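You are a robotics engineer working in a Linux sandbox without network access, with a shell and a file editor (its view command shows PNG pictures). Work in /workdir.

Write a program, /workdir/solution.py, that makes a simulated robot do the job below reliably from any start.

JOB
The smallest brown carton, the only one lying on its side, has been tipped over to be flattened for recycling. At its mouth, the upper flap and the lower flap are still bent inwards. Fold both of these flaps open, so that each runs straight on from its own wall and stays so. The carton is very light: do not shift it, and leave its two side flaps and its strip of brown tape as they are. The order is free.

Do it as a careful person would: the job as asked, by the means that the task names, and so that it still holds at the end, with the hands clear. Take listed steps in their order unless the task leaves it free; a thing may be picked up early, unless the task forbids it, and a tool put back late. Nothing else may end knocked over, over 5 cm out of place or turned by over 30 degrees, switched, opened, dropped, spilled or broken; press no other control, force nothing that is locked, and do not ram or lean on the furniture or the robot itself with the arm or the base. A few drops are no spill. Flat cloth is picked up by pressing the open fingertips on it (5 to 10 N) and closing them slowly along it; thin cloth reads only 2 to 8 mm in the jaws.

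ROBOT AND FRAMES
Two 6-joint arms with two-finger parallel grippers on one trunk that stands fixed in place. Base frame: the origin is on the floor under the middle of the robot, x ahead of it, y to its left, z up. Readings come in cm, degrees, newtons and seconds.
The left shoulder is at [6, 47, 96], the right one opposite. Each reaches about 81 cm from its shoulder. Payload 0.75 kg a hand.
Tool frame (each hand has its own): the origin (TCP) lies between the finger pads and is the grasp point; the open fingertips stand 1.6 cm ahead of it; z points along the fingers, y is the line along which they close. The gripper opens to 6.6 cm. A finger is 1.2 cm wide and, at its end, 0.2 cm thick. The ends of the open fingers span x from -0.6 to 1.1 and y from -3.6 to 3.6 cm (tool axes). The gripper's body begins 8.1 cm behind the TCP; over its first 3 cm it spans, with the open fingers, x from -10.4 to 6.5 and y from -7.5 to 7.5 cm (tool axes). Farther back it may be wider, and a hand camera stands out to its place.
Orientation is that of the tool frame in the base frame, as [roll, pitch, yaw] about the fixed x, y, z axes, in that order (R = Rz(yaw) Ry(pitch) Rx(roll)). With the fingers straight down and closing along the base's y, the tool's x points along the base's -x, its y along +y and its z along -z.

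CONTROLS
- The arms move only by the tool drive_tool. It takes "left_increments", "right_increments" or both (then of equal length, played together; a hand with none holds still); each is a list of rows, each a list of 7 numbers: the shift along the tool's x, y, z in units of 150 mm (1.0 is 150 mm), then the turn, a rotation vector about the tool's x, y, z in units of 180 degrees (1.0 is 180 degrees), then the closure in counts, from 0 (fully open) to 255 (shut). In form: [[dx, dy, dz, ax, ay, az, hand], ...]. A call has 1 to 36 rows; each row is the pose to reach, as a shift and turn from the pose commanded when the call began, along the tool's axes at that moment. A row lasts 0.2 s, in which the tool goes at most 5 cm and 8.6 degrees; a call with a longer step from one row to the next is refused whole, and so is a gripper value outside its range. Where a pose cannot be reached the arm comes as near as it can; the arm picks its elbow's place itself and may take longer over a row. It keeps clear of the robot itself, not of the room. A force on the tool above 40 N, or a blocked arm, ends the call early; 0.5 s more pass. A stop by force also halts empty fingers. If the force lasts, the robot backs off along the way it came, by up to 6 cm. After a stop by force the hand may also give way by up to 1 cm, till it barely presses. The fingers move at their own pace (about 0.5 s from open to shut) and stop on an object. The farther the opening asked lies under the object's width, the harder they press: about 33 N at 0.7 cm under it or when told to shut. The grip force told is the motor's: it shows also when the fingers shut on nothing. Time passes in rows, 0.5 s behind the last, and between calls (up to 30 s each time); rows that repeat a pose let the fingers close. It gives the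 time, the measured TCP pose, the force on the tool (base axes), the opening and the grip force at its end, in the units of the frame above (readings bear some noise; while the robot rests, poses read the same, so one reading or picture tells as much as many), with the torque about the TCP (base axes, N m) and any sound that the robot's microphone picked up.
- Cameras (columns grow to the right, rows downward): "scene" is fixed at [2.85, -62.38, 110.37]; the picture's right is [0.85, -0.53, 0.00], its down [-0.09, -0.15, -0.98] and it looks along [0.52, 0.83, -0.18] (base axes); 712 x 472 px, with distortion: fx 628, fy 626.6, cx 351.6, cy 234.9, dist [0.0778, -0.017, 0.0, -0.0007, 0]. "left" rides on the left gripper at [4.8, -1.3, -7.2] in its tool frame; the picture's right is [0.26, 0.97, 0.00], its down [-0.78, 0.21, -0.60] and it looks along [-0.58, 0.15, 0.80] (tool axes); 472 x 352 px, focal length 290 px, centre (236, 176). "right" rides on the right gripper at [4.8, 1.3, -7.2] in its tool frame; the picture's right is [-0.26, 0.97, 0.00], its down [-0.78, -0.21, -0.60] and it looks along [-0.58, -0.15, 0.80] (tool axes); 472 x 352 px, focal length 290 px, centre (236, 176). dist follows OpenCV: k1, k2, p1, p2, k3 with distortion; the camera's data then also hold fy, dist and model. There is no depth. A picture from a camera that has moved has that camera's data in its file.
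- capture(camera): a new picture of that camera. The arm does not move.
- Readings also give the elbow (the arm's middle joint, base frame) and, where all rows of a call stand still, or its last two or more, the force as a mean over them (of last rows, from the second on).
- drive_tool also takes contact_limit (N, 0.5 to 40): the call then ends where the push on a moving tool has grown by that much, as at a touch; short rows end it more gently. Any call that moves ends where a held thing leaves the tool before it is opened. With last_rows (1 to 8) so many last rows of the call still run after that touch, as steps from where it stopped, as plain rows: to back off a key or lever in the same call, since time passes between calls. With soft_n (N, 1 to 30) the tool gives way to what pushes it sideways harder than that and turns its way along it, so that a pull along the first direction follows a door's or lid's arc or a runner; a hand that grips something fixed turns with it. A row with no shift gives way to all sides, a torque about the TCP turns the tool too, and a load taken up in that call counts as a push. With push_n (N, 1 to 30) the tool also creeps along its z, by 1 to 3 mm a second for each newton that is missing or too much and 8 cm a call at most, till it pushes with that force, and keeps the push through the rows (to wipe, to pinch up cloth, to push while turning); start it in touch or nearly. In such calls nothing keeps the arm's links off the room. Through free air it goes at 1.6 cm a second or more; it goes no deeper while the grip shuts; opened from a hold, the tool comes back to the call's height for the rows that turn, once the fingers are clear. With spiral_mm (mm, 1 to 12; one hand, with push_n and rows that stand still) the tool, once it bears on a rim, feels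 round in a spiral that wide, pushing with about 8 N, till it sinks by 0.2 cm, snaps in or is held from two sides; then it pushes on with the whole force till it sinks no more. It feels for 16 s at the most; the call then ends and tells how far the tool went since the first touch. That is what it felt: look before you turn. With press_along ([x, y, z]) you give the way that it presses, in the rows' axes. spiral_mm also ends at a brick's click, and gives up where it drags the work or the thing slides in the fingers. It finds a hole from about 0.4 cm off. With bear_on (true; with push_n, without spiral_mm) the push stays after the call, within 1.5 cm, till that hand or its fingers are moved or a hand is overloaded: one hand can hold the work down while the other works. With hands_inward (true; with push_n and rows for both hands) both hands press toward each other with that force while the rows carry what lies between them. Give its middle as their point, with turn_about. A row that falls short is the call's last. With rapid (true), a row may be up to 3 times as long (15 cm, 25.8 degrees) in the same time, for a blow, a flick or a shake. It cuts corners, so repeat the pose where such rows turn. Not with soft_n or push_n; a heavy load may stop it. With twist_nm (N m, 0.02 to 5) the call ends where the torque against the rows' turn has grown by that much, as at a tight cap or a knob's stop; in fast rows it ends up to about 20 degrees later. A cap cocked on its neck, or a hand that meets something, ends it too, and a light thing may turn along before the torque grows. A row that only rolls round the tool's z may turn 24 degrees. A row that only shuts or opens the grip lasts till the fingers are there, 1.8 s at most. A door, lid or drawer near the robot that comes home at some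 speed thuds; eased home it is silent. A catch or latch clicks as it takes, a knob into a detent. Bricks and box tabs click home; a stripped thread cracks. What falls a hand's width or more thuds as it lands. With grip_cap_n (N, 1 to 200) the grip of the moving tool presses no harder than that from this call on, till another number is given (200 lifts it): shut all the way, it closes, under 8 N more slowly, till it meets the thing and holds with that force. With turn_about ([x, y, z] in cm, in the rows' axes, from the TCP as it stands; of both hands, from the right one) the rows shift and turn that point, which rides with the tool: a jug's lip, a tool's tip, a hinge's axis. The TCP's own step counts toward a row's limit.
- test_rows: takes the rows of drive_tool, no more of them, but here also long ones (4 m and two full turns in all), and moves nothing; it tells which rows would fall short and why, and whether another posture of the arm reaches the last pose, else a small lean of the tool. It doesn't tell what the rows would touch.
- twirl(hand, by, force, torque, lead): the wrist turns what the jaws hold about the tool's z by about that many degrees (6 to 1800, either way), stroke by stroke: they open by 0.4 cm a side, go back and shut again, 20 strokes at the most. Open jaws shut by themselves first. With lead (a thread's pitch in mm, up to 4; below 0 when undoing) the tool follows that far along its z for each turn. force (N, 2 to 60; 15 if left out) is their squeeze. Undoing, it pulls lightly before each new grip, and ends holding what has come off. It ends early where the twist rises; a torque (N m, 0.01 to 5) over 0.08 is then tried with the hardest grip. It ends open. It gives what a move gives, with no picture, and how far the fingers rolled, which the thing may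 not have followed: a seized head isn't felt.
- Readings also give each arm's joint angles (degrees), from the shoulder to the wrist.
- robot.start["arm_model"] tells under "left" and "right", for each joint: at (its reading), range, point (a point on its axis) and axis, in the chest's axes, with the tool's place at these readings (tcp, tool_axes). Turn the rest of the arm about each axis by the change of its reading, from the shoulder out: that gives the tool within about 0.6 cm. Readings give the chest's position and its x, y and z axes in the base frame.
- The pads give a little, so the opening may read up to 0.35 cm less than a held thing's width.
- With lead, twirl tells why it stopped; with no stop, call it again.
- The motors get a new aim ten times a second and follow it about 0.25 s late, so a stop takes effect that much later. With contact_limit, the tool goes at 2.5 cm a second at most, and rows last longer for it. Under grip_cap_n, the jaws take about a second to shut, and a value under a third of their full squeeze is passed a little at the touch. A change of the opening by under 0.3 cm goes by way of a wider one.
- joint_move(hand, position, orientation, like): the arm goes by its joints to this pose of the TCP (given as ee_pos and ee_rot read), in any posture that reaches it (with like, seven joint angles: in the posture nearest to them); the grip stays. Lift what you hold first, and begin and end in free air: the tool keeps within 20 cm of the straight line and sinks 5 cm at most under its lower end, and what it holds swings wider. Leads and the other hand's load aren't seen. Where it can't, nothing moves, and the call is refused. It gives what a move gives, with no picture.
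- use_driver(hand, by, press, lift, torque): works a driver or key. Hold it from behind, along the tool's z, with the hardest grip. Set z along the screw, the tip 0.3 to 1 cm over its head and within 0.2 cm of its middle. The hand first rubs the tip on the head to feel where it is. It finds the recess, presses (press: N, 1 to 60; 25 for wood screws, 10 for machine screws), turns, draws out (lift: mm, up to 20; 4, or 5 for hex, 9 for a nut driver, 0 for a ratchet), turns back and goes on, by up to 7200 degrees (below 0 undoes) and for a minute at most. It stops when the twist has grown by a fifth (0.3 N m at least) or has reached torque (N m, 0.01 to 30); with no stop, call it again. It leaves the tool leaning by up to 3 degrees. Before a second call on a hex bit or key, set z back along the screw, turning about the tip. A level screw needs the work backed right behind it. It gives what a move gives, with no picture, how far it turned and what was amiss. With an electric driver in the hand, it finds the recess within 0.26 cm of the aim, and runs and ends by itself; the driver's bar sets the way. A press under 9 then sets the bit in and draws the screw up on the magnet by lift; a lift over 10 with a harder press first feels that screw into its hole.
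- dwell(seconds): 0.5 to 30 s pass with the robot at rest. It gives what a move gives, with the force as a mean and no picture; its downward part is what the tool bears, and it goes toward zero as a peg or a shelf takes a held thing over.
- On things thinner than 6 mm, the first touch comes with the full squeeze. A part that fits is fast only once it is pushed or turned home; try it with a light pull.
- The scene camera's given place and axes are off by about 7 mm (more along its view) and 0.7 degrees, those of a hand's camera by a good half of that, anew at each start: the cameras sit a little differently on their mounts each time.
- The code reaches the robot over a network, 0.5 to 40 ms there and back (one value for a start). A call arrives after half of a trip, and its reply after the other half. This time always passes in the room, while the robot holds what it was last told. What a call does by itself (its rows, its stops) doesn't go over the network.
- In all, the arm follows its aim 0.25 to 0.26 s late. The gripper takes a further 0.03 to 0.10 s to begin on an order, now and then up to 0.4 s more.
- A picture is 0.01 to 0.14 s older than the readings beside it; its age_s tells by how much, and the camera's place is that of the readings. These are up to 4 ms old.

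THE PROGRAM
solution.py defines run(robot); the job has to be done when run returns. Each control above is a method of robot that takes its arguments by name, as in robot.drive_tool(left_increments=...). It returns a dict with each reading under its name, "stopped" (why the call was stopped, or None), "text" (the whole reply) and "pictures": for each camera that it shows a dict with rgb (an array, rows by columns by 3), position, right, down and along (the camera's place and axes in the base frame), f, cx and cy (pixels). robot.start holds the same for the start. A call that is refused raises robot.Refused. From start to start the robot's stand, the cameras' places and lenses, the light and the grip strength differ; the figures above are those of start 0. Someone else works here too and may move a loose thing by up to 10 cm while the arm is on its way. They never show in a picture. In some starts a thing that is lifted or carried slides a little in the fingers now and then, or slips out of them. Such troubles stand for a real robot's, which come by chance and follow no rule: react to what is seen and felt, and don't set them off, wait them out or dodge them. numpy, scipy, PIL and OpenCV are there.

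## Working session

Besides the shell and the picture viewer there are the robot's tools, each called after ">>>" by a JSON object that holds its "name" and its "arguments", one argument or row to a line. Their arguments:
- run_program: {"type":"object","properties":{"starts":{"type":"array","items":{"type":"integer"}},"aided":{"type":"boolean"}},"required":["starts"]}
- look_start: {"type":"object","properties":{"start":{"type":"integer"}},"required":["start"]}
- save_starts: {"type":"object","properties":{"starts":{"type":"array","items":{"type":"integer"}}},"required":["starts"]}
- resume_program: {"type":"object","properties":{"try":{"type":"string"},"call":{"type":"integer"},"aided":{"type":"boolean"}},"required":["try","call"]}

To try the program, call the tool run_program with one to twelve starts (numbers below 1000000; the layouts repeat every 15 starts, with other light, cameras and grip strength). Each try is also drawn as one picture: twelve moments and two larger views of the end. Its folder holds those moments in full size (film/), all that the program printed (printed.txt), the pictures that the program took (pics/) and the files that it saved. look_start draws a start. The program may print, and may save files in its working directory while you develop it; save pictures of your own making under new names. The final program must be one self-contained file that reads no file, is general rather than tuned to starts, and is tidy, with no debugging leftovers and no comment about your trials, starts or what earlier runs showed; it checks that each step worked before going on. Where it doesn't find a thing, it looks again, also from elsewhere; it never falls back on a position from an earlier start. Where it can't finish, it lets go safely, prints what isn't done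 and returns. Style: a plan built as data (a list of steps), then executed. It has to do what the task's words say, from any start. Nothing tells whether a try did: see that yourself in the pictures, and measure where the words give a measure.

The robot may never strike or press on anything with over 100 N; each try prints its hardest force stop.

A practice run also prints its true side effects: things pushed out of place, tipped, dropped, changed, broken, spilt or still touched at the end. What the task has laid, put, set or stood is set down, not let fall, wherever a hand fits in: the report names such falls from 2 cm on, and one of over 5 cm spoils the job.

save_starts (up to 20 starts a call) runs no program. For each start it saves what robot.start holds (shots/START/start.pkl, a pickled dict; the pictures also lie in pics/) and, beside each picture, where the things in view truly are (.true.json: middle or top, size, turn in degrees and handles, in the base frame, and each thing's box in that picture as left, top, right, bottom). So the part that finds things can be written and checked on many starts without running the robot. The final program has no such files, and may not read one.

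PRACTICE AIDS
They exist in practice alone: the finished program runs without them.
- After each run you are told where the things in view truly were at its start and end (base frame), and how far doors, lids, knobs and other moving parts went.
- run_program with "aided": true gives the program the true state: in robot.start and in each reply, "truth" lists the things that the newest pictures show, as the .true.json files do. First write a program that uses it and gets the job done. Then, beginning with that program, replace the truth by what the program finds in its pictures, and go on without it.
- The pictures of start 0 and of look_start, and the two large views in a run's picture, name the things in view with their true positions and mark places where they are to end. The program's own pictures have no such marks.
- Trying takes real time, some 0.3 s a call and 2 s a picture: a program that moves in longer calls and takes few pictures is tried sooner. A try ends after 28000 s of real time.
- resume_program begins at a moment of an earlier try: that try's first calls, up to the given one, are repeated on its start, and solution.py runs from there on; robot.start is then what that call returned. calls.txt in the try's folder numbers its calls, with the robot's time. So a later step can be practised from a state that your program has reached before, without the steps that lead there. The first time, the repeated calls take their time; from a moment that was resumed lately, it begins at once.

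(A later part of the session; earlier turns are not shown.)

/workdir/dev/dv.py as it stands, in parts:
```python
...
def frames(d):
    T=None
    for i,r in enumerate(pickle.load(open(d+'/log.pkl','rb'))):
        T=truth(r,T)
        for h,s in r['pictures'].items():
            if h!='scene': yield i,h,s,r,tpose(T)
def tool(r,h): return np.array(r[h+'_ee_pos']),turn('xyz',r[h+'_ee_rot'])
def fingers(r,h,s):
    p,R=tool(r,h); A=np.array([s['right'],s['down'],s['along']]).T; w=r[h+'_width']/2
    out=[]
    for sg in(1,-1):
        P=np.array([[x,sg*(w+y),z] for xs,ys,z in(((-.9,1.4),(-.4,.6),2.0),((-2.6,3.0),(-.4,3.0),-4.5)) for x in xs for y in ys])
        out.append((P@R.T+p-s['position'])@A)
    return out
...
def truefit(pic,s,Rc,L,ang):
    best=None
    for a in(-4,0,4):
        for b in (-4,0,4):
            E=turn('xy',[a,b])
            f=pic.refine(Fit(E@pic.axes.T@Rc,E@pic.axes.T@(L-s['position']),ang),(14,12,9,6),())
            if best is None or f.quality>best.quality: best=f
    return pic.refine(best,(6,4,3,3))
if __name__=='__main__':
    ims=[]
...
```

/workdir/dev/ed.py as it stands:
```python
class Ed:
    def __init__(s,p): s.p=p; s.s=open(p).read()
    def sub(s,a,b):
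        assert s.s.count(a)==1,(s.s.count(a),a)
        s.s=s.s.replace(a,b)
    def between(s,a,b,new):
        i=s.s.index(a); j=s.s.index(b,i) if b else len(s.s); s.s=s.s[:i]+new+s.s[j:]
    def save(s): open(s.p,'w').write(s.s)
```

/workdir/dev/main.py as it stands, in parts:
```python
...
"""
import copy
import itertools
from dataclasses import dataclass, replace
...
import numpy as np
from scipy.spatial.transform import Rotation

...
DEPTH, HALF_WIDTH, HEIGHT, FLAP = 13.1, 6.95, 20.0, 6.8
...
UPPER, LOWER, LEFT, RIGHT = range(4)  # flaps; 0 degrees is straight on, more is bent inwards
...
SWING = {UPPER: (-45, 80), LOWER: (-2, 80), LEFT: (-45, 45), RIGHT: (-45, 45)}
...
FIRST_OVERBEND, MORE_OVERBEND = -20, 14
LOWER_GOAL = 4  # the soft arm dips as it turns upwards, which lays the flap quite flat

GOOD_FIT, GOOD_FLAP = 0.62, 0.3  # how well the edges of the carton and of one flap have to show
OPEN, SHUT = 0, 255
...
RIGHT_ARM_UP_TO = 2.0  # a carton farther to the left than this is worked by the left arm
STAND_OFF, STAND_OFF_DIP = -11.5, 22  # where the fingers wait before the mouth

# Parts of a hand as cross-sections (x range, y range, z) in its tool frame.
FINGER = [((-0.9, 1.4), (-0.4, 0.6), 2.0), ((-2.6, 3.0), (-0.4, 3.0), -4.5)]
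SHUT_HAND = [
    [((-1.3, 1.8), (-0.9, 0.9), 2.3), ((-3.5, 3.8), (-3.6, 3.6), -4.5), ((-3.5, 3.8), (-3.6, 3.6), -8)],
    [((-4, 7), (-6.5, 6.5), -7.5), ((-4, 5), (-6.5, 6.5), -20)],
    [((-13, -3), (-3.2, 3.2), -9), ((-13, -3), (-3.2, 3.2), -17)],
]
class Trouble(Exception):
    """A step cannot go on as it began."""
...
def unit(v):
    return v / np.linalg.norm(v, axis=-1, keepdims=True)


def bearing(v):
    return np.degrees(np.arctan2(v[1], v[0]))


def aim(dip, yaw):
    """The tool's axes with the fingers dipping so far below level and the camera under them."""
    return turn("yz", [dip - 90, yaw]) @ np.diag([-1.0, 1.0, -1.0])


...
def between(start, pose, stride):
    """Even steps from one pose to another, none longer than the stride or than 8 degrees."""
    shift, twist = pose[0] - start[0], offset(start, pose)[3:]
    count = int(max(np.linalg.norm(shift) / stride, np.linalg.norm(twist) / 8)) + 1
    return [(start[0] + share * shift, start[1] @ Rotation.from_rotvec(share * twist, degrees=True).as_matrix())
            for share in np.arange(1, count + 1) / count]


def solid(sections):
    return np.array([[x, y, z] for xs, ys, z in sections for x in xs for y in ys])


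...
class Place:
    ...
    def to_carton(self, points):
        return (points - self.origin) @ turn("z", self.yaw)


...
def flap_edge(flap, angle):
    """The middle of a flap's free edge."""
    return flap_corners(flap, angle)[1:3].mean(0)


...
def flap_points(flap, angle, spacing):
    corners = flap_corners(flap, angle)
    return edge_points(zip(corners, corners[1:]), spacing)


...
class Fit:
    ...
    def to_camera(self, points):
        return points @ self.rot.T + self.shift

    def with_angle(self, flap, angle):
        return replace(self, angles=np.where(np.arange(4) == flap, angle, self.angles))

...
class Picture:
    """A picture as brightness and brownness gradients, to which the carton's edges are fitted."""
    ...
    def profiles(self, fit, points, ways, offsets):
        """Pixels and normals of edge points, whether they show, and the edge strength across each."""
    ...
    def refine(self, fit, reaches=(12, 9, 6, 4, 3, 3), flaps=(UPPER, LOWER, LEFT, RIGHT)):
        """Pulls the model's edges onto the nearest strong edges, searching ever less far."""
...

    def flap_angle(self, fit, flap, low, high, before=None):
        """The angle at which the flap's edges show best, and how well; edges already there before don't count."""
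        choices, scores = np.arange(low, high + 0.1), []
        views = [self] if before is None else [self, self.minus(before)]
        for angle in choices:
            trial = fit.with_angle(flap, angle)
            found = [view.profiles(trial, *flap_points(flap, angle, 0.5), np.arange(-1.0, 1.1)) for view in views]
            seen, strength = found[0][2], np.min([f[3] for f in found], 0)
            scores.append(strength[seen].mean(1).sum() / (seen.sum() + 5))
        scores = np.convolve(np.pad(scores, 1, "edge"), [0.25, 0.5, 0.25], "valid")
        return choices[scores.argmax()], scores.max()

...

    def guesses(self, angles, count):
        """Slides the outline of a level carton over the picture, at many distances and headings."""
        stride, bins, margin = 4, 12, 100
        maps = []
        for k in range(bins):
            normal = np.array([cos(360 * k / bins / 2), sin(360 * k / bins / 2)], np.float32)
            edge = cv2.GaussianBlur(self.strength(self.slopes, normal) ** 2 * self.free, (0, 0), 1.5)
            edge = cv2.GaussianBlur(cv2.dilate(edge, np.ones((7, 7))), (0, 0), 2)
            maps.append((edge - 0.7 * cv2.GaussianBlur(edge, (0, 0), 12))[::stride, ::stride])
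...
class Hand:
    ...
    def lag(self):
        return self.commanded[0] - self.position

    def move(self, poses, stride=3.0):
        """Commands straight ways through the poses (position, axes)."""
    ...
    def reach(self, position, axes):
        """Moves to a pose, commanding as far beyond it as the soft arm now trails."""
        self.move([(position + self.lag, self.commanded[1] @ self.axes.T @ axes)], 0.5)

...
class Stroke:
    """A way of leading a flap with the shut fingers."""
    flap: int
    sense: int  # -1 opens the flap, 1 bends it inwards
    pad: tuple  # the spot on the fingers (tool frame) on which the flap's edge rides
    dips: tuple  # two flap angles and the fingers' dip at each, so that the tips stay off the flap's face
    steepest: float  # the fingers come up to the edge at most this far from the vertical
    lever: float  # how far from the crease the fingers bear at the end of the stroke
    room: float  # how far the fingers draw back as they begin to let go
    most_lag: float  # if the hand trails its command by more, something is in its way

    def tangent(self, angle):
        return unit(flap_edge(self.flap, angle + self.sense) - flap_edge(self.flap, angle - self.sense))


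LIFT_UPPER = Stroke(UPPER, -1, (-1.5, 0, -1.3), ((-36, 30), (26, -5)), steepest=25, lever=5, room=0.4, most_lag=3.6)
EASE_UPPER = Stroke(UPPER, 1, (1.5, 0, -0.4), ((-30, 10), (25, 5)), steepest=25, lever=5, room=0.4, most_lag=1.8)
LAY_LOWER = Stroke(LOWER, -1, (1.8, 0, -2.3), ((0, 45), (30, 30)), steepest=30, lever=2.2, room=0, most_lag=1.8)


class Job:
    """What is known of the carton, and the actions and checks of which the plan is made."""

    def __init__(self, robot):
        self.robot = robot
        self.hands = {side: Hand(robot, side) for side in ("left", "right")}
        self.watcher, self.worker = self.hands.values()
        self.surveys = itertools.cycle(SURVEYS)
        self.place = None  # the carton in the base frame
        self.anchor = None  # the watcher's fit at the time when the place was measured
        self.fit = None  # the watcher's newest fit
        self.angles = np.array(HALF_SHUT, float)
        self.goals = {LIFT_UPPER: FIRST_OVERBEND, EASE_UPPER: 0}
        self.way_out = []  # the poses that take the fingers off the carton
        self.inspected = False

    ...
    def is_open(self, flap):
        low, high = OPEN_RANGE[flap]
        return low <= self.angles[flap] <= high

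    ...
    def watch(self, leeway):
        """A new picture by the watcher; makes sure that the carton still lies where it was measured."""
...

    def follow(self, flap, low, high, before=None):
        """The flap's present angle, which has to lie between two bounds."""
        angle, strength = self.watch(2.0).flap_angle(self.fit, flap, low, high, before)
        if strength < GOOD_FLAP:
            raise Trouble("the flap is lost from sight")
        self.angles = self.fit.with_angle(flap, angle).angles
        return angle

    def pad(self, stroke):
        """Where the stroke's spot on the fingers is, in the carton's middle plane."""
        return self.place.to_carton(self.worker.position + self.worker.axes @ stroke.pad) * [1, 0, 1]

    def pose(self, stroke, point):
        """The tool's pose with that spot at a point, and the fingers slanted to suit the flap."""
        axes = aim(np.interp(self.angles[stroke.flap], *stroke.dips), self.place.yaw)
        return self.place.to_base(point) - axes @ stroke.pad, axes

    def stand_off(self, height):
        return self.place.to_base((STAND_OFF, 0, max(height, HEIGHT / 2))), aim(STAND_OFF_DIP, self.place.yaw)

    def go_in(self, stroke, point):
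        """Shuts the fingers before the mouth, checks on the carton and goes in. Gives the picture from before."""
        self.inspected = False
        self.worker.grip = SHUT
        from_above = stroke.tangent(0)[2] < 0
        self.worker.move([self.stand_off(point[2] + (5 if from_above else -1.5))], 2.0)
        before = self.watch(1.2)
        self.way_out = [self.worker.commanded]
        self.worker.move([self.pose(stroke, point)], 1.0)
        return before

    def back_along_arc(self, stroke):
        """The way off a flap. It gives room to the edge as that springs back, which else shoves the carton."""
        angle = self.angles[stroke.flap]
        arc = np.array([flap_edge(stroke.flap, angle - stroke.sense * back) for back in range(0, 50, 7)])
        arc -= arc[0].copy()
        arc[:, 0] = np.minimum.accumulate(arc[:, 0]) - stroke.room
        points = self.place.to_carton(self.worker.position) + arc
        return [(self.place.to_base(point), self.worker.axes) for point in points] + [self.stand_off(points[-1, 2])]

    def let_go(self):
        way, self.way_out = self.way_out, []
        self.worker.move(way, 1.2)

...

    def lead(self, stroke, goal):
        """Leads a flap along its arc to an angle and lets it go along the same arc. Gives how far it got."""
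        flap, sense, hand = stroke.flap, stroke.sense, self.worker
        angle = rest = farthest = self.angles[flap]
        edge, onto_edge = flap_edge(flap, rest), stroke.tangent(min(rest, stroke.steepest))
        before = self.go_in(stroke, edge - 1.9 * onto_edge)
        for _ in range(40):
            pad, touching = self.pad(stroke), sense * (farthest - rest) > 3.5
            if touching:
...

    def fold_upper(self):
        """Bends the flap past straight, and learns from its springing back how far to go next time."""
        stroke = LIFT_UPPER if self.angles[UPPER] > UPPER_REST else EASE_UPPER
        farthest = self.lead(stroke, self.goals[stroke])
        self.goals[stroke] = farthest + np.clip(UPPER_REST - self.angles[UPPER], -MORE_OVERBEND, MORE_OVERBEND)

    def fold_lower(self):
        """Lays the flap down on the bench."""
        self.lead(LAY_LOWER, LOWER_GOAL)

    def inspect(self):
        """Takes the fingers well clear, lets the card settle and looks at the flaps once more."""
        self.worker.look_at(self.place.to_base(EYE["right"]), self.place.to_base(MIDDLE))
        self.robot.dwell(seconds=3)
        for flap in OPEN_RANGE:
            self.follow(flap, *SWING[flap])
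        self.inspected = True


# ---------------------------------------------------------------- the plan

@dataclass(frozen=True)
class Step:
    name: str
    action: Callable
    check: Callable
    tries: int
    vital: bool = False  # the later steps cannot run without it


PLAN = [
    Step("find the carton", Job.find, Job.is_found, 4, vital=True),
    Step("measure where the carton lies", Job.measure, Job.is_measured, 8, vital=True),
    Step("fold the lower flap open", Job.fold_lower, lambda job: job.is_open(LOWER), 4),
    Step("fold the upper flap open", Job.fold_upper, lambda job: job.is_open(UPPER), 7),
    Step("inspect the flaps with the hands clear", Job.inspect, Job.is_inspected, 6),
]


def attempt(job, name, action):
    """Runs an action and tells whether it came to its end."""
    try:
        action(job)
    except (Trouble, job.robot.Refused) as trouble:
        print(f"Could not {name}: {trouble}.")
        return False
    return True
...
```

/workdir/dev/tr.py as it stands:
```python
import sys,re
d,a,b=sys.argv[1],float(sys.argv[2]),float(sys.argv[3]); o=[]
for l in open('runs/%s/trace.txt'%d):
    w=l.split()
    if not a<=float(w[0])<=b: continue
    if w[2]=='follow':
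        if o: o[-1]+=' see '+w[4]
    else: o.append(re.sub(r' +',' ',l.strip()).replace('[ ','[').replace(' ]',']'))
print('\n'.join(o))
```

View /workdir/pics/m6.png

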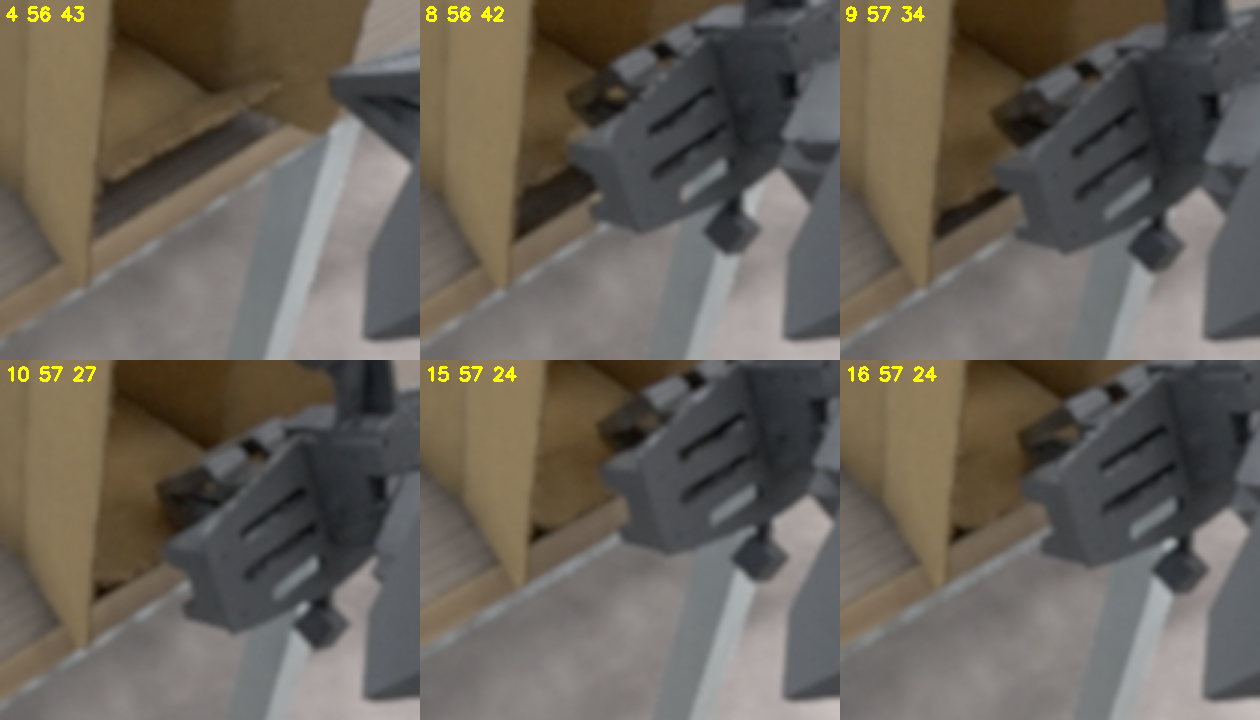

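View /workdir/pics/m.png

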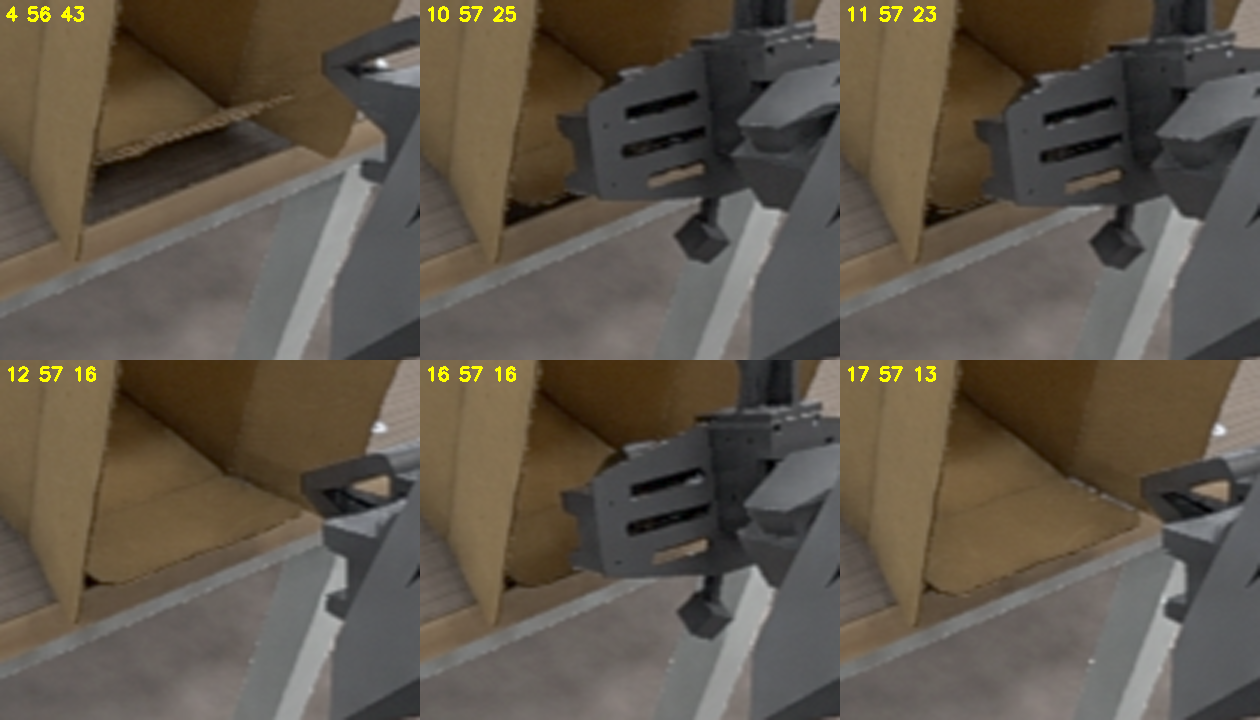

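```bash
cd /workdir && cat > dev/t6.py <<'E'
from dv import *
import os
from multiprocessing import Pool
def job(d):
    out=[]
    try: F=list(frames(d))
    except Exception as e: return out
    for i,h,s,r,(Rc,L,ang) in F:
        p,R=tool(r,'right')
        rel=p-L
        if rel[0]>-10.5: continue
        cov=fingers(r,h,s); pic=Picture(s,cov); f=truefit(pic,s,Rc,L,ang)
        if h=='left':
            cov+= [f.to_camera((p+solid(part)@R.T-L)@Rc) for part in SHUT_HAND]; pic=Picture(s,cov)
        f=pic.refine(replace(f,angles=ang.copy()),(4,3),(0,2,3))
        out.append((d[5:],i,h,s,cov,f,ang,rel))
    return out
if __name__=='__main__':
    D=[d for d in sorted(glob.glob('runs/01[1-8]*')) if os.path.exists(d+'/log.pkl')]
    with Pool(4) as P: A=sum(P.map(job,D),[])
    pickle.dump(A,open('/tmp/clear.pkl','wb')); print(len(A))
E
nproc; python3 dev/t6.py; cat > dev/t7.py <<'E'
from dv import *
A=pickle.load(open('/tmp/clear.pkl','rb'))
def scores(pic,fit,flap,ch):
    sc=[]
    for a in ch:
        _,_,seen,st=pic.profiles(fit.with_angle(flap,a),*flap_points(flap,a,.5),np.arange(-1.,1.1))
        sc.append(st[seen].mean(1).sum()/(seen.sum()+5))
    return np.convolve(np.pad(sc,1,'edge'),[.25,.5,.25],'valid')
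ch=np.arange(-2,81.)
last=None
for d,i,h,s,cov,f,ang,rel in A:
    key=(d,h,round(ang[1]),round(rel[2]/6))
    if key==last or (ang[1]>40 and i>3) or i<2: continue
    last=key
    pic=Picture(s,cov); sc=scores(pic,f,LOWER,ch)
    pk=[k for k in range(len(ch)) if sc[k]==sc[max(k-3,0):k+4].max() and sc[k]>.18]
    print(d,i,h[0],'z%d'%rel[2],ang[1],' '.join('%d:%.2f'%(ch[k],sc[k]) for k in pk), 'BAD' if abs(ch[sc.argmax()]-ang[1])>4.5 else '')
E
python3 dev/t7.py
```

```text
2
309
011_start0 2 l z25 43.2 10:0.45 24:0.52 42:0.59 
011_start0 3 r z24 43.2 11:0.43 25:0.41 43:0.55 52:0.31 
011_start1 2 l z25 43.2 10:0.47 24:0.51 43:0.59 
011_start1 3 r z22 43.2 0:0.34 9:0.40 24:0.44 43:0.58 70:0.20 
011_start1 58 l z10 2.1 4:0.69 19:0.32 80:0.19 
011_start1 59 l z23 2.1 4:0.69 20:0.33 
011_start5 2 l z25 43.2 10:0.44 24:0.50 43:0.60 
011_start5 3 r z23 43.2 10:0.42 24:0.45 42:0.55 
011_start5 64 l z10 6.7 7:0.71 24:0.30 
011_start5 65 l z23 6.7 7:0.71 22:0.29 
011_start5 67 l z11 6.7 7:0.72 19:0.31 
011_start5 86 l z8 8.7 8:0.70 24:0.28 
011_start5 87 l z9 8.7 8:0.70 23:0.29 
011_start5 105 l z9 10.2 11:0.69 
011_start5 106 r z22 10.2 10:0.60 
011_start5 107 r z13 10.2 10:0.61 28:0.32 44:0.36 64:0.48 
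011_start5 108 l z13 10.2 11:0.68 
011_start5 109 r z22 10.2 11:0.60 
011_start5 110 r z12 10.2 10:0.60 28:0.31 44:0.33 63:0.44 76:0.38 
011_start5 111 l z12 10.2 10:0.68 
011_start5 112 r z22 10.2 11:0.60 
011_start5 113 r z12 10.2 10:0.61 28:0.32 44:0.33 63:0.46 
011_start5 114 l z23 10.2 11:0.67 23:0.32 35:0.19 
012_start0 2 l z25 43.2 10:0.44 24:0.51 42:0.58 
012_start0 3 r z24 43.2 11:0.42 25:0.42 43:0.58 
012_start0 58 l z9 6.7 7:0.63 29:0.20 
012_start0 59 l z23 6.7 5:0.61 19:0.30 
012_start1 2 l z25 43.2 10:0.46 24:0.52 43:0.58 
012_start1 3 r z22 43.2 2:0.35 10:0.41 24:0.45 43:0.56 
012_start1 81 l z8 6.7 -2:0.57 9:0.62 
012_start1 82 l z22 6.7 -2:0.52 8:0.59 21:0.28 
012_start5 2 l z25 43.2 10:0.45 24:0.51 43:0.61 
012_start5 3 r z23 43.2 10:0.43 24:0.44 43:0.56 
012_start5 88 l z8 6.7 7:0.70 22:0.29 
012_start5 89 l z23 6.7 8:0.70 21:0.30 80:0.18 
013_start0 2 l z25 43.2 10:0.45 24:0.51 42:0.58 
013_start0 3 r z24 43.2 11:0.43 25:0.44 43:0.57 52:0.34 
013_start0 48 l z8 6.7 8:0.70 22:0.27 
013_start0 49 l z23 6.7 8:0.67 21:0.30 
013_start1 2 l z25 43.2 10:0.46 24:0.50 43:0.63 
013_start1 3 r z22 43.2 1:0.34 10:0.39 24:0.46 43:0.56 75:0.19 
013_start1 58 l z8 6.7 8:0.68 23:0.30 
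013_start1 59 l z23 6.7 8:0.68 21:0.30 
013_start5 2 l z25 43.2 10:0.47 24:0.52 43:0.59 
013_start5 3 r z23 43.2 11:0.43 25:0.43 43:0.56 51:0.36 
013_start5 97 l z7 6.7 8:0.70 29:0.24 
013_start5 98 l z22 6.7 8:0.69 21:0.28 
014_start5 2 l z25 43.2 10:0.45 24:0.52 43:0.59 
014_start5 3 r z23 43.2 11:0.42 25:0.45 43:0.53 51:0.38 
015_start1 2 l z25 43.2 10:0.46 24:0.51 43:0.54 
015_start1 3 r z22 43.2 10:0.40 24:0.43 43:0.54 74:0.19 
015_start1 52 l z7 6.7 8:0.71 23:0.28 80:0.20 
015_start1 53 l z23 6.7 8:0.70 
015_start5 2 l z25 43.2 10:0.44 24:0.51 43:0.59 
015_start5 3 r z23 43.2 2:0.34 11:0.42 24:0.45 43:0.52 51:0.38 
015_start5 53 l z7 6.7 8:0.69 27:0.23 
015_start5 54 l z22 6.7 8:0.68 22:0.30 
015_start7 2 l z25 43.2 11:0.44 24:0.52 43:0.53 
015_start7 3 r z23 43.2 11:0.40 25:0.48 43:0.56 52:0.31 76:0.18 
015_start7 51 l z8 6.7 8:0.71 26:0.25 
015_start7 52 r z22 6.7 8:0.65 
015_start7 53 l z23 6.7 8:0.68 22:0.30 
017_start3 2 l z25 43.2 9:0.47 24:0.53 43:0.58 
017_start3 3 r z23 43.2 6:0.43 23:0.50 33:0.35 43:0.61 68:0.19 
017_start3 55 l z8 6.7 7:0.62 20:0.32 80:0.18 
017_start3 60 r z23 6.7 -2:0.45 9:0.54 
017_start3 61 l z16 6.7 8:0.63 20:0.36 
017_start3 78 l z16 8.1 -2:0.40 9:0.63 21:0.37 
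017_start3 79 l z24 8.1 10:0.62 21:0.34 
017_start4 2 l z25 43.2 10:0.45 24:0.54 43:0.57 
017_start4 3 r z24 43.2 1:0.33 10:0.41 24:0.45 43:0.58 
017_start4 55 l z8 1.0 2:0.68 24:0.28 
017_start4 56 r z23 1.0 2:0.63 17:0.26 
017_start4 57 l z16 1.0 2:0.65 21:0.31 
017_start4 94 l z24 1.1 3:0.64 20:0.31 80:0.19 
017_start6 2 l z25 43.2 13:0.41 26:0.50 42:0.60 52:0.26 
017_start6 3 r z24 43.2 -2:0.33 9:0.43 24:0.47 42:0.55 70:0.19 
017_start6 75 l z8 2.9 4:0.65 21:0.31 
017_start6 76 l z23 2.9 4:0.65 21:0.31 79:0.19 
017_start8 2 l z25 43.2 -2:0.35 6:0.45 22:0.60 42:0.54 BAD
017_start8 3 r z24 43.2 1:0.35 10:0.41 24:0.45 43:0.60 
017_start8 52 l z8 6.7 -2:0.59 6:0.62 24:0.23 
017_start8 53 l z23 6.7 6:0.60 20:0.34 
017_start8 55 l z14 6.7 6:0.61 20:0.35 
017_start8 73 l z16 8.3 0:0.54 9:0.60 21:0.36 
017_start8 74 l z23 8.3 1:0.53 9:0.58 21:0.34 
018_start3 2 l z25 43.2 10:0.45 24:0.53 43:0.61 
018_start3 3 r z23 43.2 6:0.41 23:0.50 33:0.36 43:0.61 66:0.20 
018_start3 14 l z8 6.7 8:0.71 24:0.26 
018_start4 2 l z25 43.2 10:0.45 24:0.53 43:0.56 
018_start4 3 r z24 43.2 1:0.35 10:0.41 24:0.46 43:0.61 
018_start4 14 l z8 6.7 8:0.69 23:0.31 
018_start6 2 l z25 43.2 13:0.41 26:0.49 42:0.60 53:0.27 
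018_start6 3 r z24 43.2 -1:0.33 9:0.42 24:0.45 43:0.54 
018_start6 11 l z8 23.8 9:0.48 24:0.58 
018_start6 12 r z23 23.8 -2:0.31 7:0.43 24:0.51 
018_start6 13 l z10 23.8 9:0.47 24:0.57 
018_start6 18 l z8 22.7 9:0.49 23:0.58 
018_start6 19 r z23 22.7 -2:0.32 7:0.43 24:0.50 
018_start6 20 l z10 22.7 9:0.47 23:0.57 
018_start6 25 l z8 21.0 9:0.49 21:0.58 
018_start6 26 r z23 21.0 6:0.45 22:0.49 
018_start6 27 l z10 21.0 9:0.49 22:0.58 
018_start6 32 l z8 20.4 9:0.46 21:0.54 31:0.19 
018_start6 33 r z23 20.4 6:0.45 21:0.46 
018_start8 2 l z25 43.2 -2:0.36 6:0.48 22:0.60 43:0.60 BAD
018_start8 3 r z24 43.2 1:0.34 9:0.41 24:0.47 42:0.61 
018_start8 12 l z8 16.4 5:0.56 18:0.59 
018_start8 17 l z8 12.8 5:0.59 14:0.58 BAD
```

```bash
cd /workdir && cat > /tmp/p.py <<'E'
import sys; sys.path.insert(0,'dev')
from ed import Ed
e=Ed('dev/main.py')
e.sub("import copy\n","")
e.sub("LOWER_GOAL = 4  # the soft arm dips as it turns upwards, which lays the flap quite flat\n",
      "FIRST_PRESS, MORE_PRESS = 1.15, 0.25  # how far the soft arm trails its command once the bench stops it\n")
e.between("    def flap_angle(","    def guesses(",'''    def flap_angle(self, fit, flap, low, high):
        """The angle between two bounds at which the flap's edges show, and how well they do."""
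        choices, scores = np.arange(low, high + 0.1), []
        for angle in choices:
            _, _, seen, strength = self.profiles(
                fit.with_angle(flap, angle), *flap_points(flap, angle, 0.5), np.arange(-1.0, 1.1))
            scores.append(strength[seen].mean(1).sum() / (seen.sum() + 5))
        scores = np.convolve(np.pad(scores, 1, "edge"), [0.25, 0.5, 0.25], "valid")
        best = scores.argmax()
        if flap == LOWER:  # the bench's own edges show beneath it, so the topmost clear edge counts
            best = max([best, *find_peaks(scores, height=0.8 * scores.max(), distance=5)[0]])
        return choices[best], scores[best]

''')
e.sub("from scipy.spatial","from scipy.signal import find_peaks\nfrom scipy.spatial")
e.between("    steepest: float","\n\nclass Job",'''    most_lag: float  # if the hand trails its command by more, something is in its way

    def tangent(self, angle):
        return unit(flap_edge(self.flap, angle + self.sense) - flap_edge(self.flap, angle - self.sense))

    def entry(self, angle):
        """Where the pad begins, a little short of the flap's edge."""
        return flap_edge(self.flap, angle) - ENTRY_GAP * self.tangent(min(angle, ENTRY_SLANT))


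LAY_LOWER = Stroke(LOWER, -1, (1.8, 0, -2.3), ((0, 45), (30, 30)), 2.0)
LIFT_UPPER = Stroke(UPPER, -1, (-1.5, 0, -1.3), ((-36, 30), (26, -5)), 3.6)
EASE_UPPER = Stroke(UPPER, 1, (1.5, 0, -0.4), ((-30, 10), (25, 5)), 1.8)
''')
e.sub("# where the fingers wait before the mouth\n","# where the fingers wait before the mouth\nENTRY_GAP, ENTRY_SLANT = 1.9, 25  # from how far they come up to an edge, and how far off the vertical at most\nMOST_STEPS = 40\n")
e.sub("EASE_UPPER: 0}\n","EASE_UPPER: 0}\n        self.press = FIRST_PRESS\n")
e.sub("def follow(self, flap, low, high, before=None):","def follow(self, flap, low, high):")
e.sub("flap, low, high, before)\n","flap, low, high)\n")
e.between("    def go_in(","    def back_along_arc",'''    def go_in(self, stroke):
        """Shuts the fingers before the mouth, checks on the carton and goes in. Gives the pad's goal."""
        entry, from_above = stroke.entry(self.angles[stroke.flap]), stroke.tangent(0)[2] < 0
        self.inspected = False
        self.worker.grip = SHUT
        self.worker.move([self.stand_off(entry[2] + (5 if from_above else -1.5))], 2.0)
        self.watch(1.2)
        self.way_out = [self.worker.commanded]
        self.worker.move([self.pose(stroke, entry)], 1.0)
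        return entry

''')
e.sub("- stroke.room","- 0.4")
e.between("    def lead(","    def fold_upper",'''    def fold_lower(self):
        """Leads the flap down its arc by feel, since the hand hides it, until the bench stops the fingertips."""
        stroke, hand = LAY_LOWER, self.worker
        rest = self.follow(LOWER, *SWING[LOWER])
        arc = np.array([flap_edge(LOWER, angle) for angle in np.linspace(-5, rest, 12)] + [self.go_in(stroke)])
        press, self.press = self.press, min(self.press + MORE_PRESS, stroke.most_lag)
        for _ in range(MOST_STEPS):
            height = self.pad(stroke)[2]
            if -hand.lag[2] > press or height < 0:
                break
            height -= 0.7 if height > 3.7 else 0.3
            self.watch(2.0)
            hand.reach(*self.pose(stroke, (np.interp(height, arc[:, 2], arc[:, 0]), 0, height)))
            self.way_out = [(hand.position + (0, 0, up), hand.axes) for up in (0, 5)] + [self.stand_off(0)]
        self.let_go()
        self.follow(LOWER, *SWING[LOWER])

    def lead_upper(self, stroke, goal):
        """Leads the flap along its arc to an angle and lets it go along the same arc. Gives how far it got."""
        sense, hand = stroke.sense, self.worker
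        angle = rest = farthest = self.angles[UPPER]
        edge = flap_edge(UPPER, rest)
        onto_edge = unit(edge - self.go_in(stroke))
        for _ in range(MOST_STEPS):
            pad, touching = self.pad(stroke), sense * (farthest - rest) > 3.5
            if touching:
                way = stroke.tangent(angle)
                target = pad + np.clip(np.radians(abs(goal - angle)) * 5, 0.3, 0.8) * way
            else:
                way = onto_edge
                target = edge + ((pad - edge) @ way + 0.6) * way
            hand.reach(*self.pose(stroke, target))
            self.way_out = self.back_along_arc(stroke)
            if hand.lag[2] * np.sign(way[2]) > stroke.most_lag:
                break
            angle = self.follow(UPPER, angle - 25, angle + 45)
            farthest = max(farthest, angle, key=lambda each: sense * each)
            if (self.pad(stroke) - flap_edge(UPPER, angle)) @ way > 2.8 or sense * (farthest - angle) > 7:
                self.way_out = [self.stand_off(self.place.to_carton(hand.position)[2])]
                raise Trouble("the flap is not on the fingers")
            if sense * (goal - angle) < 2:
                break
        self.let_go()
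        self.follow(UPPER, *SWING[UPPER])
        return farthest

''')
e.sub("self.lead(stroke, self.goals","self.lead_upper(stroke, self.goals")
e.sub('''    def fold_lower(self):
        """Lays the flap down on the bench."""
        self.lead(LAY_LOWER, LOWER_GOAL)

''','')
e.save()
E
python3 /tmp/p.py && python3 -c "import sys; sys.path.insert(0,'dev'); import main" && cat dev/main.py dev/wrap.py > solution.py; cat runs/01[1-8]*/trace.txt | grep " r \[" | sed 's/.*lag \[\([^]]*\)\].*/\1/' | awk '{if($3<-0.55)c[$3]++}END{for(k in c)print k,c[k]}' | sort -n | tr '\n' ';'
```

```text
-1.6 1;-1.3 3;-1. 2;-0.9 13;-0.8 22;-0.7 34;-0.6 47;
```

>>> {"name": "run_program", "arguments": {
  "starts": [6,8,10],
  "aided": true
}}

```text
start 6: the program ran to its end; ended at 92 s after 131 calls; force stops 0; side effects: none; picture: runs/019_start6/film.png
truly, at the start (base frame, cm): small carton top front flap middle [50.8, -4.6, 74.5], turned to 43.2 degrees (shut 90.0, open 0.0); small carton top back flap middle [51.3, -4.7, 89.1], turned to 56.5 degrees (shut 90.0, open 0.0); small carton top left flap middle [49.7, 3.0, 82.0], turned to -12.7 degrees (shut 90.0, open 0.0); small carton top right flap middle [49.5, -12.7, 82.0], turned to -19.6 degrees (shut 90.0, open 0.0); small carton end panel middle [59.5, -4.8, 92.0], turned to 0.0 degrees (shut 0.0, open 88.0); small carton tape middle [60.7, -4.8, 92.6], turned -91.0 degrees; small carton far side panel middle [59.7, 2.1, 82.1], turned to -0.0 degrees (shut 0.0, open 88.0); small carton tape length middle [64.1, -4.9, 92.2], turned to 23.3 degrees (shut 0.0, open 165.0); small carton side panel middle [59.4, -11.7, 82.1], turned to -0.0 degrees (shut 0.0, open 88.0); small carton middle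 [59.6, -4.8, 72.2], turned -91.0 degrees
truly, at the end (base frame, cm): small carton top front flap middle [50.1, -4.6, 72.7], turned to 9.1 degrees (shut 90.0, open 0.0); small carton top back flap middle [50.0, -4.6, 92.1], turned to -3.6 degrees (shut 90.0, open 0.0); small carton top left flap middle [50.0, 3.1, 82.0], turned to -12.7 degrees (shut 90.0, open 0.0); small carton top right flap middle [49.5, -12.6, 82.0], turned to -19.6 degrees (shut 90.0, open 0.0); small carton far side panel middle [60.0, 1.9, 82.1], turned to -0.0 degrees (shut 0.0, open 88.0); small carton end panel middle [59.7, -5.0, 92.0], turned to 0.0 degrees (shut 0.0, open 88.0); small carton side panel middle [59.4, -11.9, 82.1], turned to 0.0 degrees (shut 0.0, open 88.0); small carton tape middle [60.9, -5.0, 92.6], turned -92.0 degrees; small carton tape length middle [64.3, -5.2, 92.2], turned to 23.1 degrees (shut 0.0, open 165.0); small carton bottom back flap middle [66.0, -5.2, 88.6], turned to 89.8 degrees (shut 90.0, open 0.0); small carton bottom left flap middle [66.5, -1.8, 82.1], turned to 90.0 degrees (shut 90.0, open 0.0); small carton bottom right flap middle [66.2, -8.8, 82.1], turned to 90.0 degrees (shut 90.0, open 0.0); small carton middle [59.7, -5.0, 72.2], turned -92.0 degrees
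truly, parts that move: small carton top front flap turns from 90 (shut) to 0 (open) degrees: 43.2 at the start, 0 to 43.2 on the way, 9.1 at the end; small carton top back flap turns from 90 (shut) to 0 (open) degrees: 56.5 at the start, -34 to 56.6 on the way, -3.6 at the end; small carton top left flap turns from 90 (shut) to 0 (open) degrees: -12.7 at the start, -12.7 to -12.7 on the way, -12.7 at the end; small carton top right flap turns from 90 (shut) to 0 (open) degrees: -19.6 at the start, -19.6 to -19.6 on the way, -19.6 at the end; small carton end panel turns from 0 (shut) to 88 (open) degrees: 0 at the start, 0 to 0 on the way, 0 at the end; small carton far side panel turns from 0 (shut) to 88 (open) degrees: -0 at the start, -0 to -0 on the way, -0 at the end; small carton tape length turns from 0 (shut) to 165 (open) degrees: 23.3 at the start, 23.1 to 23.3 on the way, 23.1 at the end; small carton side panel turns from 0 (shut) to 88 (open) degrees: -0 at the start, -0 to -0 on the way, 0 at the end
measure t 15.0 [-0.28 -0.51  0.03] -1.0
fold_lower t 37.5 seen [55.  9.] true [ 56.6   6.7 -12.7 -19.6] shift [ 0.1 -0.1  0. ] tip 0.1
fold_upper t 62.7 seen [13.  9.] true [ 11.6   8.4 -12.7 -19.6] shift [0.2 0.  0. ] tip 0.5
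fold_upper t 85.1 seen [-3.  9.] true [ -3.6   9.1 -12.7 -19.6] shift [0.2 0.  0. ] tip 0.3
inspect t 92.0 seen [-3. 10.] true [ -3.6   9.1 -12.7 -19.6] shift [0.2 0.  0. ] tip 0.2
Done: the upper flap is -3 and the lower flap 10 degrees off straight.

start 8: the program ran to its end; ended at 91 s after 123 calls; force stops 0; side effects: none; picture: runs/019_start8/film.png
truly, at the start (base frame, cm): small carton top front flap middle [45.8, 0.4, 74.5], turned to 43.2 degrees (shut 90.0, open 0.0); small carton top back flap middle [46.3, 0.3, 89.1], turned to 56.5 degrees (shut 90.0, open 0.0); small carton top left flap middle [44.7, 8.0, 82.0], turned to -12.7 degrees (shut 90.0, open 0.0); small carton end panel middle [54.5, 0.2, 92.0], turned to 0.0 degrees (shut 0.0, open 88.0); small carton top right flap middle [44.5, -7.7, 82.0], turned to -19.6 degrees (shut 90.0, open 0.0); small carton far side panel middle [54.7, 7.1, 82.1], turned to -0.0 degrees (shut 0.0, open 88.0); small carton tape length middle [59.1, 0.1, 92.2], turned to 23.3 degrees (shut 0.0, open 165.0); small carton side panel middle [54.4, -6.7, 82.1], turned to -0.0 degrees (shut 0.0, open 88.0); small carton middle [54.6, 0.2, 72.2], turned -91.0 degrees
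truly, at the end (base frame, cm): small carton top front flap middle [45.0, 0.3, 72.7], turned to 9.0 degrees (shut 90.0, open 0.0); small carton top back flap middle [44.9, 0.3, 92.2], turned to -3.7 degrees (shut 90.0, open 0.0); small carton top right flap middle [44.6, -7.8, 82.0], turned to -19.6 degrees (shut 90.0, open 0.0); small carton top left flap middle [44.7, 7.9, 82.0], turned to -12.7 degrees (shut 90.0, open 0.0); small carton side panel middle [54.5, -6.7, 82.1], turned to 0.0 degrees (shut 0.0, open 88.0); small carton end panel middle [54.6, 0.2, 92.0], turned to 0.0 degrees (shut 0.0, open 88.0); small carton tape middle [55.8, 0.1, 92.6], turned -90.0 degrees; small carton far side panel middle [54.7, 7.1, 82.1], turned to -0.0 degrees (shut 0.0, open 88.0); small carton tape length middle [59.2, 0.1, 92.2], turned to 23.1 degrees (shut 0.0, open 165.0); small carton bottom back flap middle [60.9, 0.1, 88.6], turned to 89.8 degrees (shut 90.0, open 0.0); small carton middle [54.7, 0.2, 72.2], turned -91.0 degrees; small carton bottom left flap middle [61.3, 3.6, 82.1], turned to 90.0 degrees (shut 90.0, open 0.0); small carton bottom front flap middle [61.0, 0.1, 75.6], turned to 90.2 degrees (shut 90.0, open 0.0)
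truly, parts that move: small carton top front flap turns from 90 (shut) to 0 (open) degrees: 43.2 at the start, 0.2 to 43.2 on the way, 9 at the end; small carton top back flap turns from 90 (shut) to 0 (open) degrees: 56.5 at the start, -33.1 to 56.6 on the way, -3.7 at the end; small carton top left flap turns from 90 (shut) to 0 (open) degrees: -12.7 at the start, -12.7 to -12.7 on the way, -12.7 at the end; small carton end panel turns from 0 (shut) to 88 (open) degrees: 0 at the start, 0 to 0 on the way, 0 at the end; small carton top right flap turns from 90 (shut) to 0 (open) degrees: -19.6 at the start, -19.6 to -19.6 on the way, -19.6 at the end; small carton far side panel turns from 0 (shut) to 88 (open) degrees: -0 at the start, -0 to -0 on the way, -0 at the end; small carton tape length turns from 0 (shut) to 165 (open) degrees: 23.3 at the start, 23.1 to 23.3 on the way, 23.1 at the end; small carton side panel turns from 0 (shut) to 88 (open) degrees: -0 at the start, -0 to -0 on the way, 0 at the end
measure t 15.0 [ 0.03  0.21 -0.04] -0.5
fold_lower t 37.3 seen [55.  6.] true [ 56.6   6.7 -12.7 -19.6] shift [0. 0. 0.] tip 0.0
fold_upper t 63.1 seen [8. 6.] true [  7.9   8.3 -12.7 -19.6] shift [ 0.1 -0.1  0. ] tip 0.5
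fold_upper t 83.5 seen [0. 6.] true [ -3.7   9.  -12.7 -19.6] shift [ 0.1 -0.1  0. ] tip 0.2
inspect t 90.5 seen [0. 7.] true [ -3.7   9.  -12.7 -19.6] shift [ 0.1 -0.1  0. ] tip 0.1
Done: the upper flap is 0 and the lower flap 7 degrees off straight.

start 10: the program ran to its end; ended at 90 s after 131 calls; force stops 0; side effects: none; picture: runs/019_start10/film.png
truly, at the start (base frame, cm): small carton top front flap middle [45.8, -4.6, 74.5], turned to 43.2 degrees (shut 90.0, open 0.0); small carton top back flap middle [46.3, -4.7, 89.1], turned to 56.5 degrees (shut 90.0, open 0.0); small carton top right flap middle [44.5, -12.7, 82.0], turned to -19.6 degrees (shut 90.0, open 0.0); small carton end panel middle [54.5, -4.8, 92.0], turned to 0.0 degrees (shut 0.0, open 88.0); small carton tape middle [55.7, -4.8, 92.6], turned -91.0 degrees; small carton top left flap middle [44.7, 3.0, 82.0], turned to -12.7 degrees (shut 90.0, open 0.0); small carton side panel middle [54.4, -11.7, 82.1], turned to -0.0 degrees (shut 0.0, open 88.0); small carton tape length middle [59.1, -4.9, 92.2], turned to 23.3 degrees (shut 0.0, open 165.0); small carton far side panel middle [54.7, 2.1, 82.1], turned to -0.0 degrees (shut 0.0, open 88.0); small carton middle [54.6, -4.8, 72.2], turned -91.0 degrees; small carton bottom front flap middle [60.9, -4.9, 75.6], turned to 90.2 degrees (shut 90.0, open 0.0)
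truly, at the end (base frame, cm): small carton top front flap middle [45.0, -4.5, 72.7], turned to 9.2 degrees (shut 90.0, open 0.0); small carton top back flap middle [44.9, -4.5, 92.2], turned to -4.9 degrees (shut 90.0, open 0.0); small carton top right flap middle [44.5, -12.5, 82.0], turned to -19.6 degrees (shut 90.0, open 0.0); small carton top left flap middle [44.9, 3.2, 82.0], turned to -12.7 degrees (shut 90.0, open 0.0); small carton side panel middle [54.4, -11.6, 82.1], turned to 0.0 degrees (shut 0.0, open 88.0); small carton far side panel middle [54.8, 2.2, 82.1], turned to -0.0 degrees (shut 0.0, open 88.0); small carton end panel middle [54.6, -4.7, 92.0], turned to 0.0 degrees (shut 0.0, open 88.0); small carton tape middle [55.8, -4.8, 92.6], turned -91.0 degrees; small carton tape length middle [59.2, -4.9, 92.2], turned to 23.1 degrees (shut 0.0, open 165.0); small carton bottom back flap middle [60.9, -4.9, 88.6], turned to 89.8 degrees (shut 90.0, open 0.0); small carton bottom right flap middle [61.2, -8.4, 82.1], turned to 90.0 degrees (shut 90.0, open 0.0); small carton bottom left flap middle [61.4, -1.4, 82.1], turned to 90.0 degrees (shut 90.0, open 0.0); small carton middle [54.7, -4.7, 72.2], turned -92.0 degrees
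truly, parts that move: small carton top front flap turns from 90 (shut) to 0 (open) degrees: 43.2 at the start, 0.1 to 43.2 on the way, 9.2 at the end; small carton top back flap turns from 90 (shut) to 0 (open) degrees: 56.5 at the start, -35.6 to 56.6 on the way, -4.9 at the end; small carton top right flap turns from 90 (shut) to 0 (open) degrees: -19.6 at the start, -19.6 to -19.6 on the way, -19.6 at the end; small carton end panel turns from 0 (shut) to 88 (open) degrees: 0 at the start, 0 to 0 on the way, 0 at the end; small carton top left flap turns from 90 (shut) to 0 (open) degrees: -12.7 at the start, -12.7 to -12.7 on the way, -12.7 at the end; small carton side panel turns from 0 (shut) to 88 (open) degrees: -0 at the start, -0 to -0 on the way, 0 at the end; small carton tape length turns from 0 (shut) to 165 (open) degrees: 23.3 at the start, 23.1 to 23.3 on the way, 23.1 at the end; small carton far side panel turns from 0 (shut) to 88 (open) degrees: -0 at the start, -0 to -0 on the way, -0 at the end
measure t 14.8 [-0.63  0.42 -0.63] -0.4
fold_lower t 36.1 seen [56.  9.] true [ 56.6   6.7 -12.7 -19.6] shift [0. 0. 0.] tip 0.0
fold_upper t 61.4 seen [13.  9.] true [ 11.7   8.3 -12.7 -19.6] shift [0.1 0.1 0. ] tip 0.6
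fold_upper t 83.5 seen [-4.  9.] true [ -4.9   9.2 -12.7 -19.6] shift [0.1 0.2 0. ] tip 0.2
inspect t 90.4 seen [-4.  9.] true [ -4.9   9.2 -12.7 -19.6] shift [0.1 0.2 0. ] tip 0.2
Done: the upper flap is -4 and the lower flap 9 degrees off straight.
```

```bash
cd /workdir && python3 dev/tr.py 019_start6 23 90 | cut -c1-110 | awk 'NR<17 || NR%3==0 || /fold/'
```

```text
23.2 5 r [-1.8 -0.5 7.] lag [0.1 -0. -0.4] [56.5 43.2] [0. 0. 0.]
24.1 6 r [-1.8 -0.4 6.3] lag [0.1 -0.1 -0.4] [56.5 43.2] [0. 0. 0.]
25.1 7 r [-1.9 -0.5 5.6] lag [-0.2 -0.1 -0.4] [56.5 43.2] [0. 0. 0.]
26.0 8 r [-2.3 -0.3 5.3] lag [-0.4 -0.3 -0.8] [56.5 41.8] [0. 0. 0.]
26.9 9 r [-2.8 -0.4 4.7] lag [-0.4 -0.4 -0.8] [56.6 34.8] [0. 0. 0.]
27.9 10 r [-3.3 -0.5 3.9] lag [-0.4 -0.3 -0.8] [56.6 27.1] [0. 0. 0.]
28.6 11 r [-3.5 -0.6 3.4] lag [-0.3 -0.2 -0.6] [56.6 22.3] [0. 0. 0.]
29.4 12 r [-3.6 -0.6 2.9] lag [-0.3 -0. -0.4] [56.6 17.1] [0. 0. 0.]
30.1 13 r [-3.6 -0.4 2.9] lag [-0.4 -0.1 -0.7] [56.6 16.5] [0. 0. 0.]
30.9 14 r [-3.9 -0.4 2.5] lag [-0.3 -0.1 -0.6] [56.6 8.9] [0. 0. 0.]
31.6 15 r [-3.9 -0.5 2.2] lag [-0.3 -0.1 -0.6] [56.6 4.5] [0. 0. 0.]
32.4 16 r [-3.9 -0.5 1.9] lag [-0.3 -0. -0.6] [56.6 0.2] [0. 0. 0.]
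33.1 17 r [-4. -0.3 1.9] lag [-0.4 -0.1 -0.9] [56.6 0.] [0. 0. 0.]
34.0 18 r [-3.9 -0.2 1.9] lag [-0.5 -0.3 -1.2] [56.6 0.1] [0.1 0. 0.]
37.5 18 r [-11.6 -0.5 8.6] lag [-0.2 0.3 1.5] [56.6 6.7] [0.1 -0.1 0.] see 9
37.5 19 fold_lower t 37.5 seen [55. 9.] true [56.6 6.7 -12.7 -19.6] shift [0.1 -0.1 0.] tip 0.1
40.8 20 r [-2.2 -0.3 11.6] lag [0.1 -0.1 -0.3] [56.6 6.7] [0.1 -0.1 0.]
43.6 22 r [-2.6 -0.6 11.2] lag [0. 0.4 1.9] [56.6 6.7] [0.1 -0.1 0.] see 55
46.5 25 r [-2.5 -0.2 13.2] lag [-0.2 0.2 1.9] [56.6 6.7] [0.1 -0.1 0.] see 56
49.4 28 r [-4. -0.3 14.4] lag [-0.1 0.1 1.9] [42.7 7.2] [0.4 0. 0.2] see 42
52.5 31 r [-5.4 -0.3 16.5] lag [-0.2 0.2 1.7] [20.8 7.3] [0.4 -0.1 0.2] see 20
55.4 34 r [-6.1 -0.3 18.9] lag [-0.2 0. 1.6] [-0.5 7.5] [0.2 -0.1 0.1] see 5
58.3 37 r [-6.7 -0.4 20.8] lag [0.1 0.1 2.] [-13.5 7.9] [0.2 -0.1 0.] see -10
62.7 40 fold_upper t 62.7 seen [13. 9.] true [11.6 8.4 -12.7 -19.6] shift [0.2 0. 0.] tip 0.5
66.4 41 r [-5.4 -0.5 15.5] lag [0.1 0.1 0.2] [11.6 8.4] [0.2 0. 0.] see 12
69.3 44 r [-5.6 -0.4 15.7] lag [-0.1 0.2 1.8] [11.6 8.4] [0.2 0. 0.] see 11
72.3 47 r [-6. -0.4 17.5] lag [-0.1 0.1 1.7] [11.6 8.4] [0.2 0. 0.] see 10
75.2 50 r [-6.3 -0.4 19.6] lag [-0.2 0.1 1.7] [-6.1 8.6] [0.2 0. 0.1] see -2
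78.3 53 r [-6.6 -0.5 21.5] lag [0.2 0. 2.] [-20. 8.8] [0.2 -0.1 0.1] see -18
81.0 56 r [-6.1 -0.4 23.] lag [0.1 0.1 2.1] [-32.2 9.] [0.2 0. 0.1] see -32
85.1 59 fold_upper t 85.1 seen [-3. 9.] true [-3.6 9.1 -12.7 -19.6] shift [0.2 0. 0.] tip 0.3
```

```bash
cd /workdir && cp dev/main.py dev/main_v3_lowerfirst.py && cat > /tmp/p.py <<'E'
import sys; sys.path.insert(0,'dev')
from ed import Ed
e=Ed('dev/main.py')
e.sub("""    Step("fold the lower flap open", Job.fold_lower, lambda job: job.is_open(LOWER), 4),
    Step("fold the upper flap open", Job.fold_upper, lambda job: job.is_open(UPPER), 7),
""","""    Step("fold the upper flap open", Job.fold_upper, lambda job: job.is_open(UPPER), 7),
    Step("fold the lower flap open", Job.fold_lower, lambda job: job.is_open(LOWER), 4),
""")
e.sub("    dips: tuple  # two flap angles and the fingers' dip at each, so that the tips stay off the flap's face\n",
      "    dips: tuple  # two angles about the crease and the fingers' dip at each, so that the hand touches nothing else\n")
e.sub('''ENTRY_SLANT))
''','''ENTRY_SLANT))

    def dip(self, point):
        inwards = point[2] if self.flap == LOWER else HEIGHT - point[2]
        return np.interp(bearing((-point[0], inwards)), *self.dips)
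''')
e.between("LAY_LOWER = Stroke","\n\nclass Job","""LIFT_UPPER = Stroke(UPPER, -1, (-1.5, 0, -1.3), ((-46, 20), (26, -5)), 3.6)
EASE_UPPER = Stroke(UPPER, 1, (1.5, 0, -0.4), ((-30, 10), (25, 5)), 1.8)
LAY_LOWER = Stroke(LOWER, -1, (1.8, 0, -2.3), ((26, 58), (30, 3)), 2.0)
""")
e.sub("aim(np.interp(self.angles[stroke.flap], *stroke.dips), self.place.yaw)","aim(stroke.dip(point), self.place.yaw)")
e.sub("for up in (0, 5)]","for up in (0, 3.5)]")
i=e.s.index("    def fold_lower"); j=e.s.index("    def lead_upper"); blk=e.s[i:j]; e.s=e.s[:i]+e.s[j:]
e.sub("    def inspect(",blk+"    def inspect(")
e.save()
E
python3 /tmp/p.py && python3 -c "import sys; sys.path.insert(0,'dev'); import main" && cat dev/main.py dev/wrap.py > solution.py
```

```text
(no output)
```

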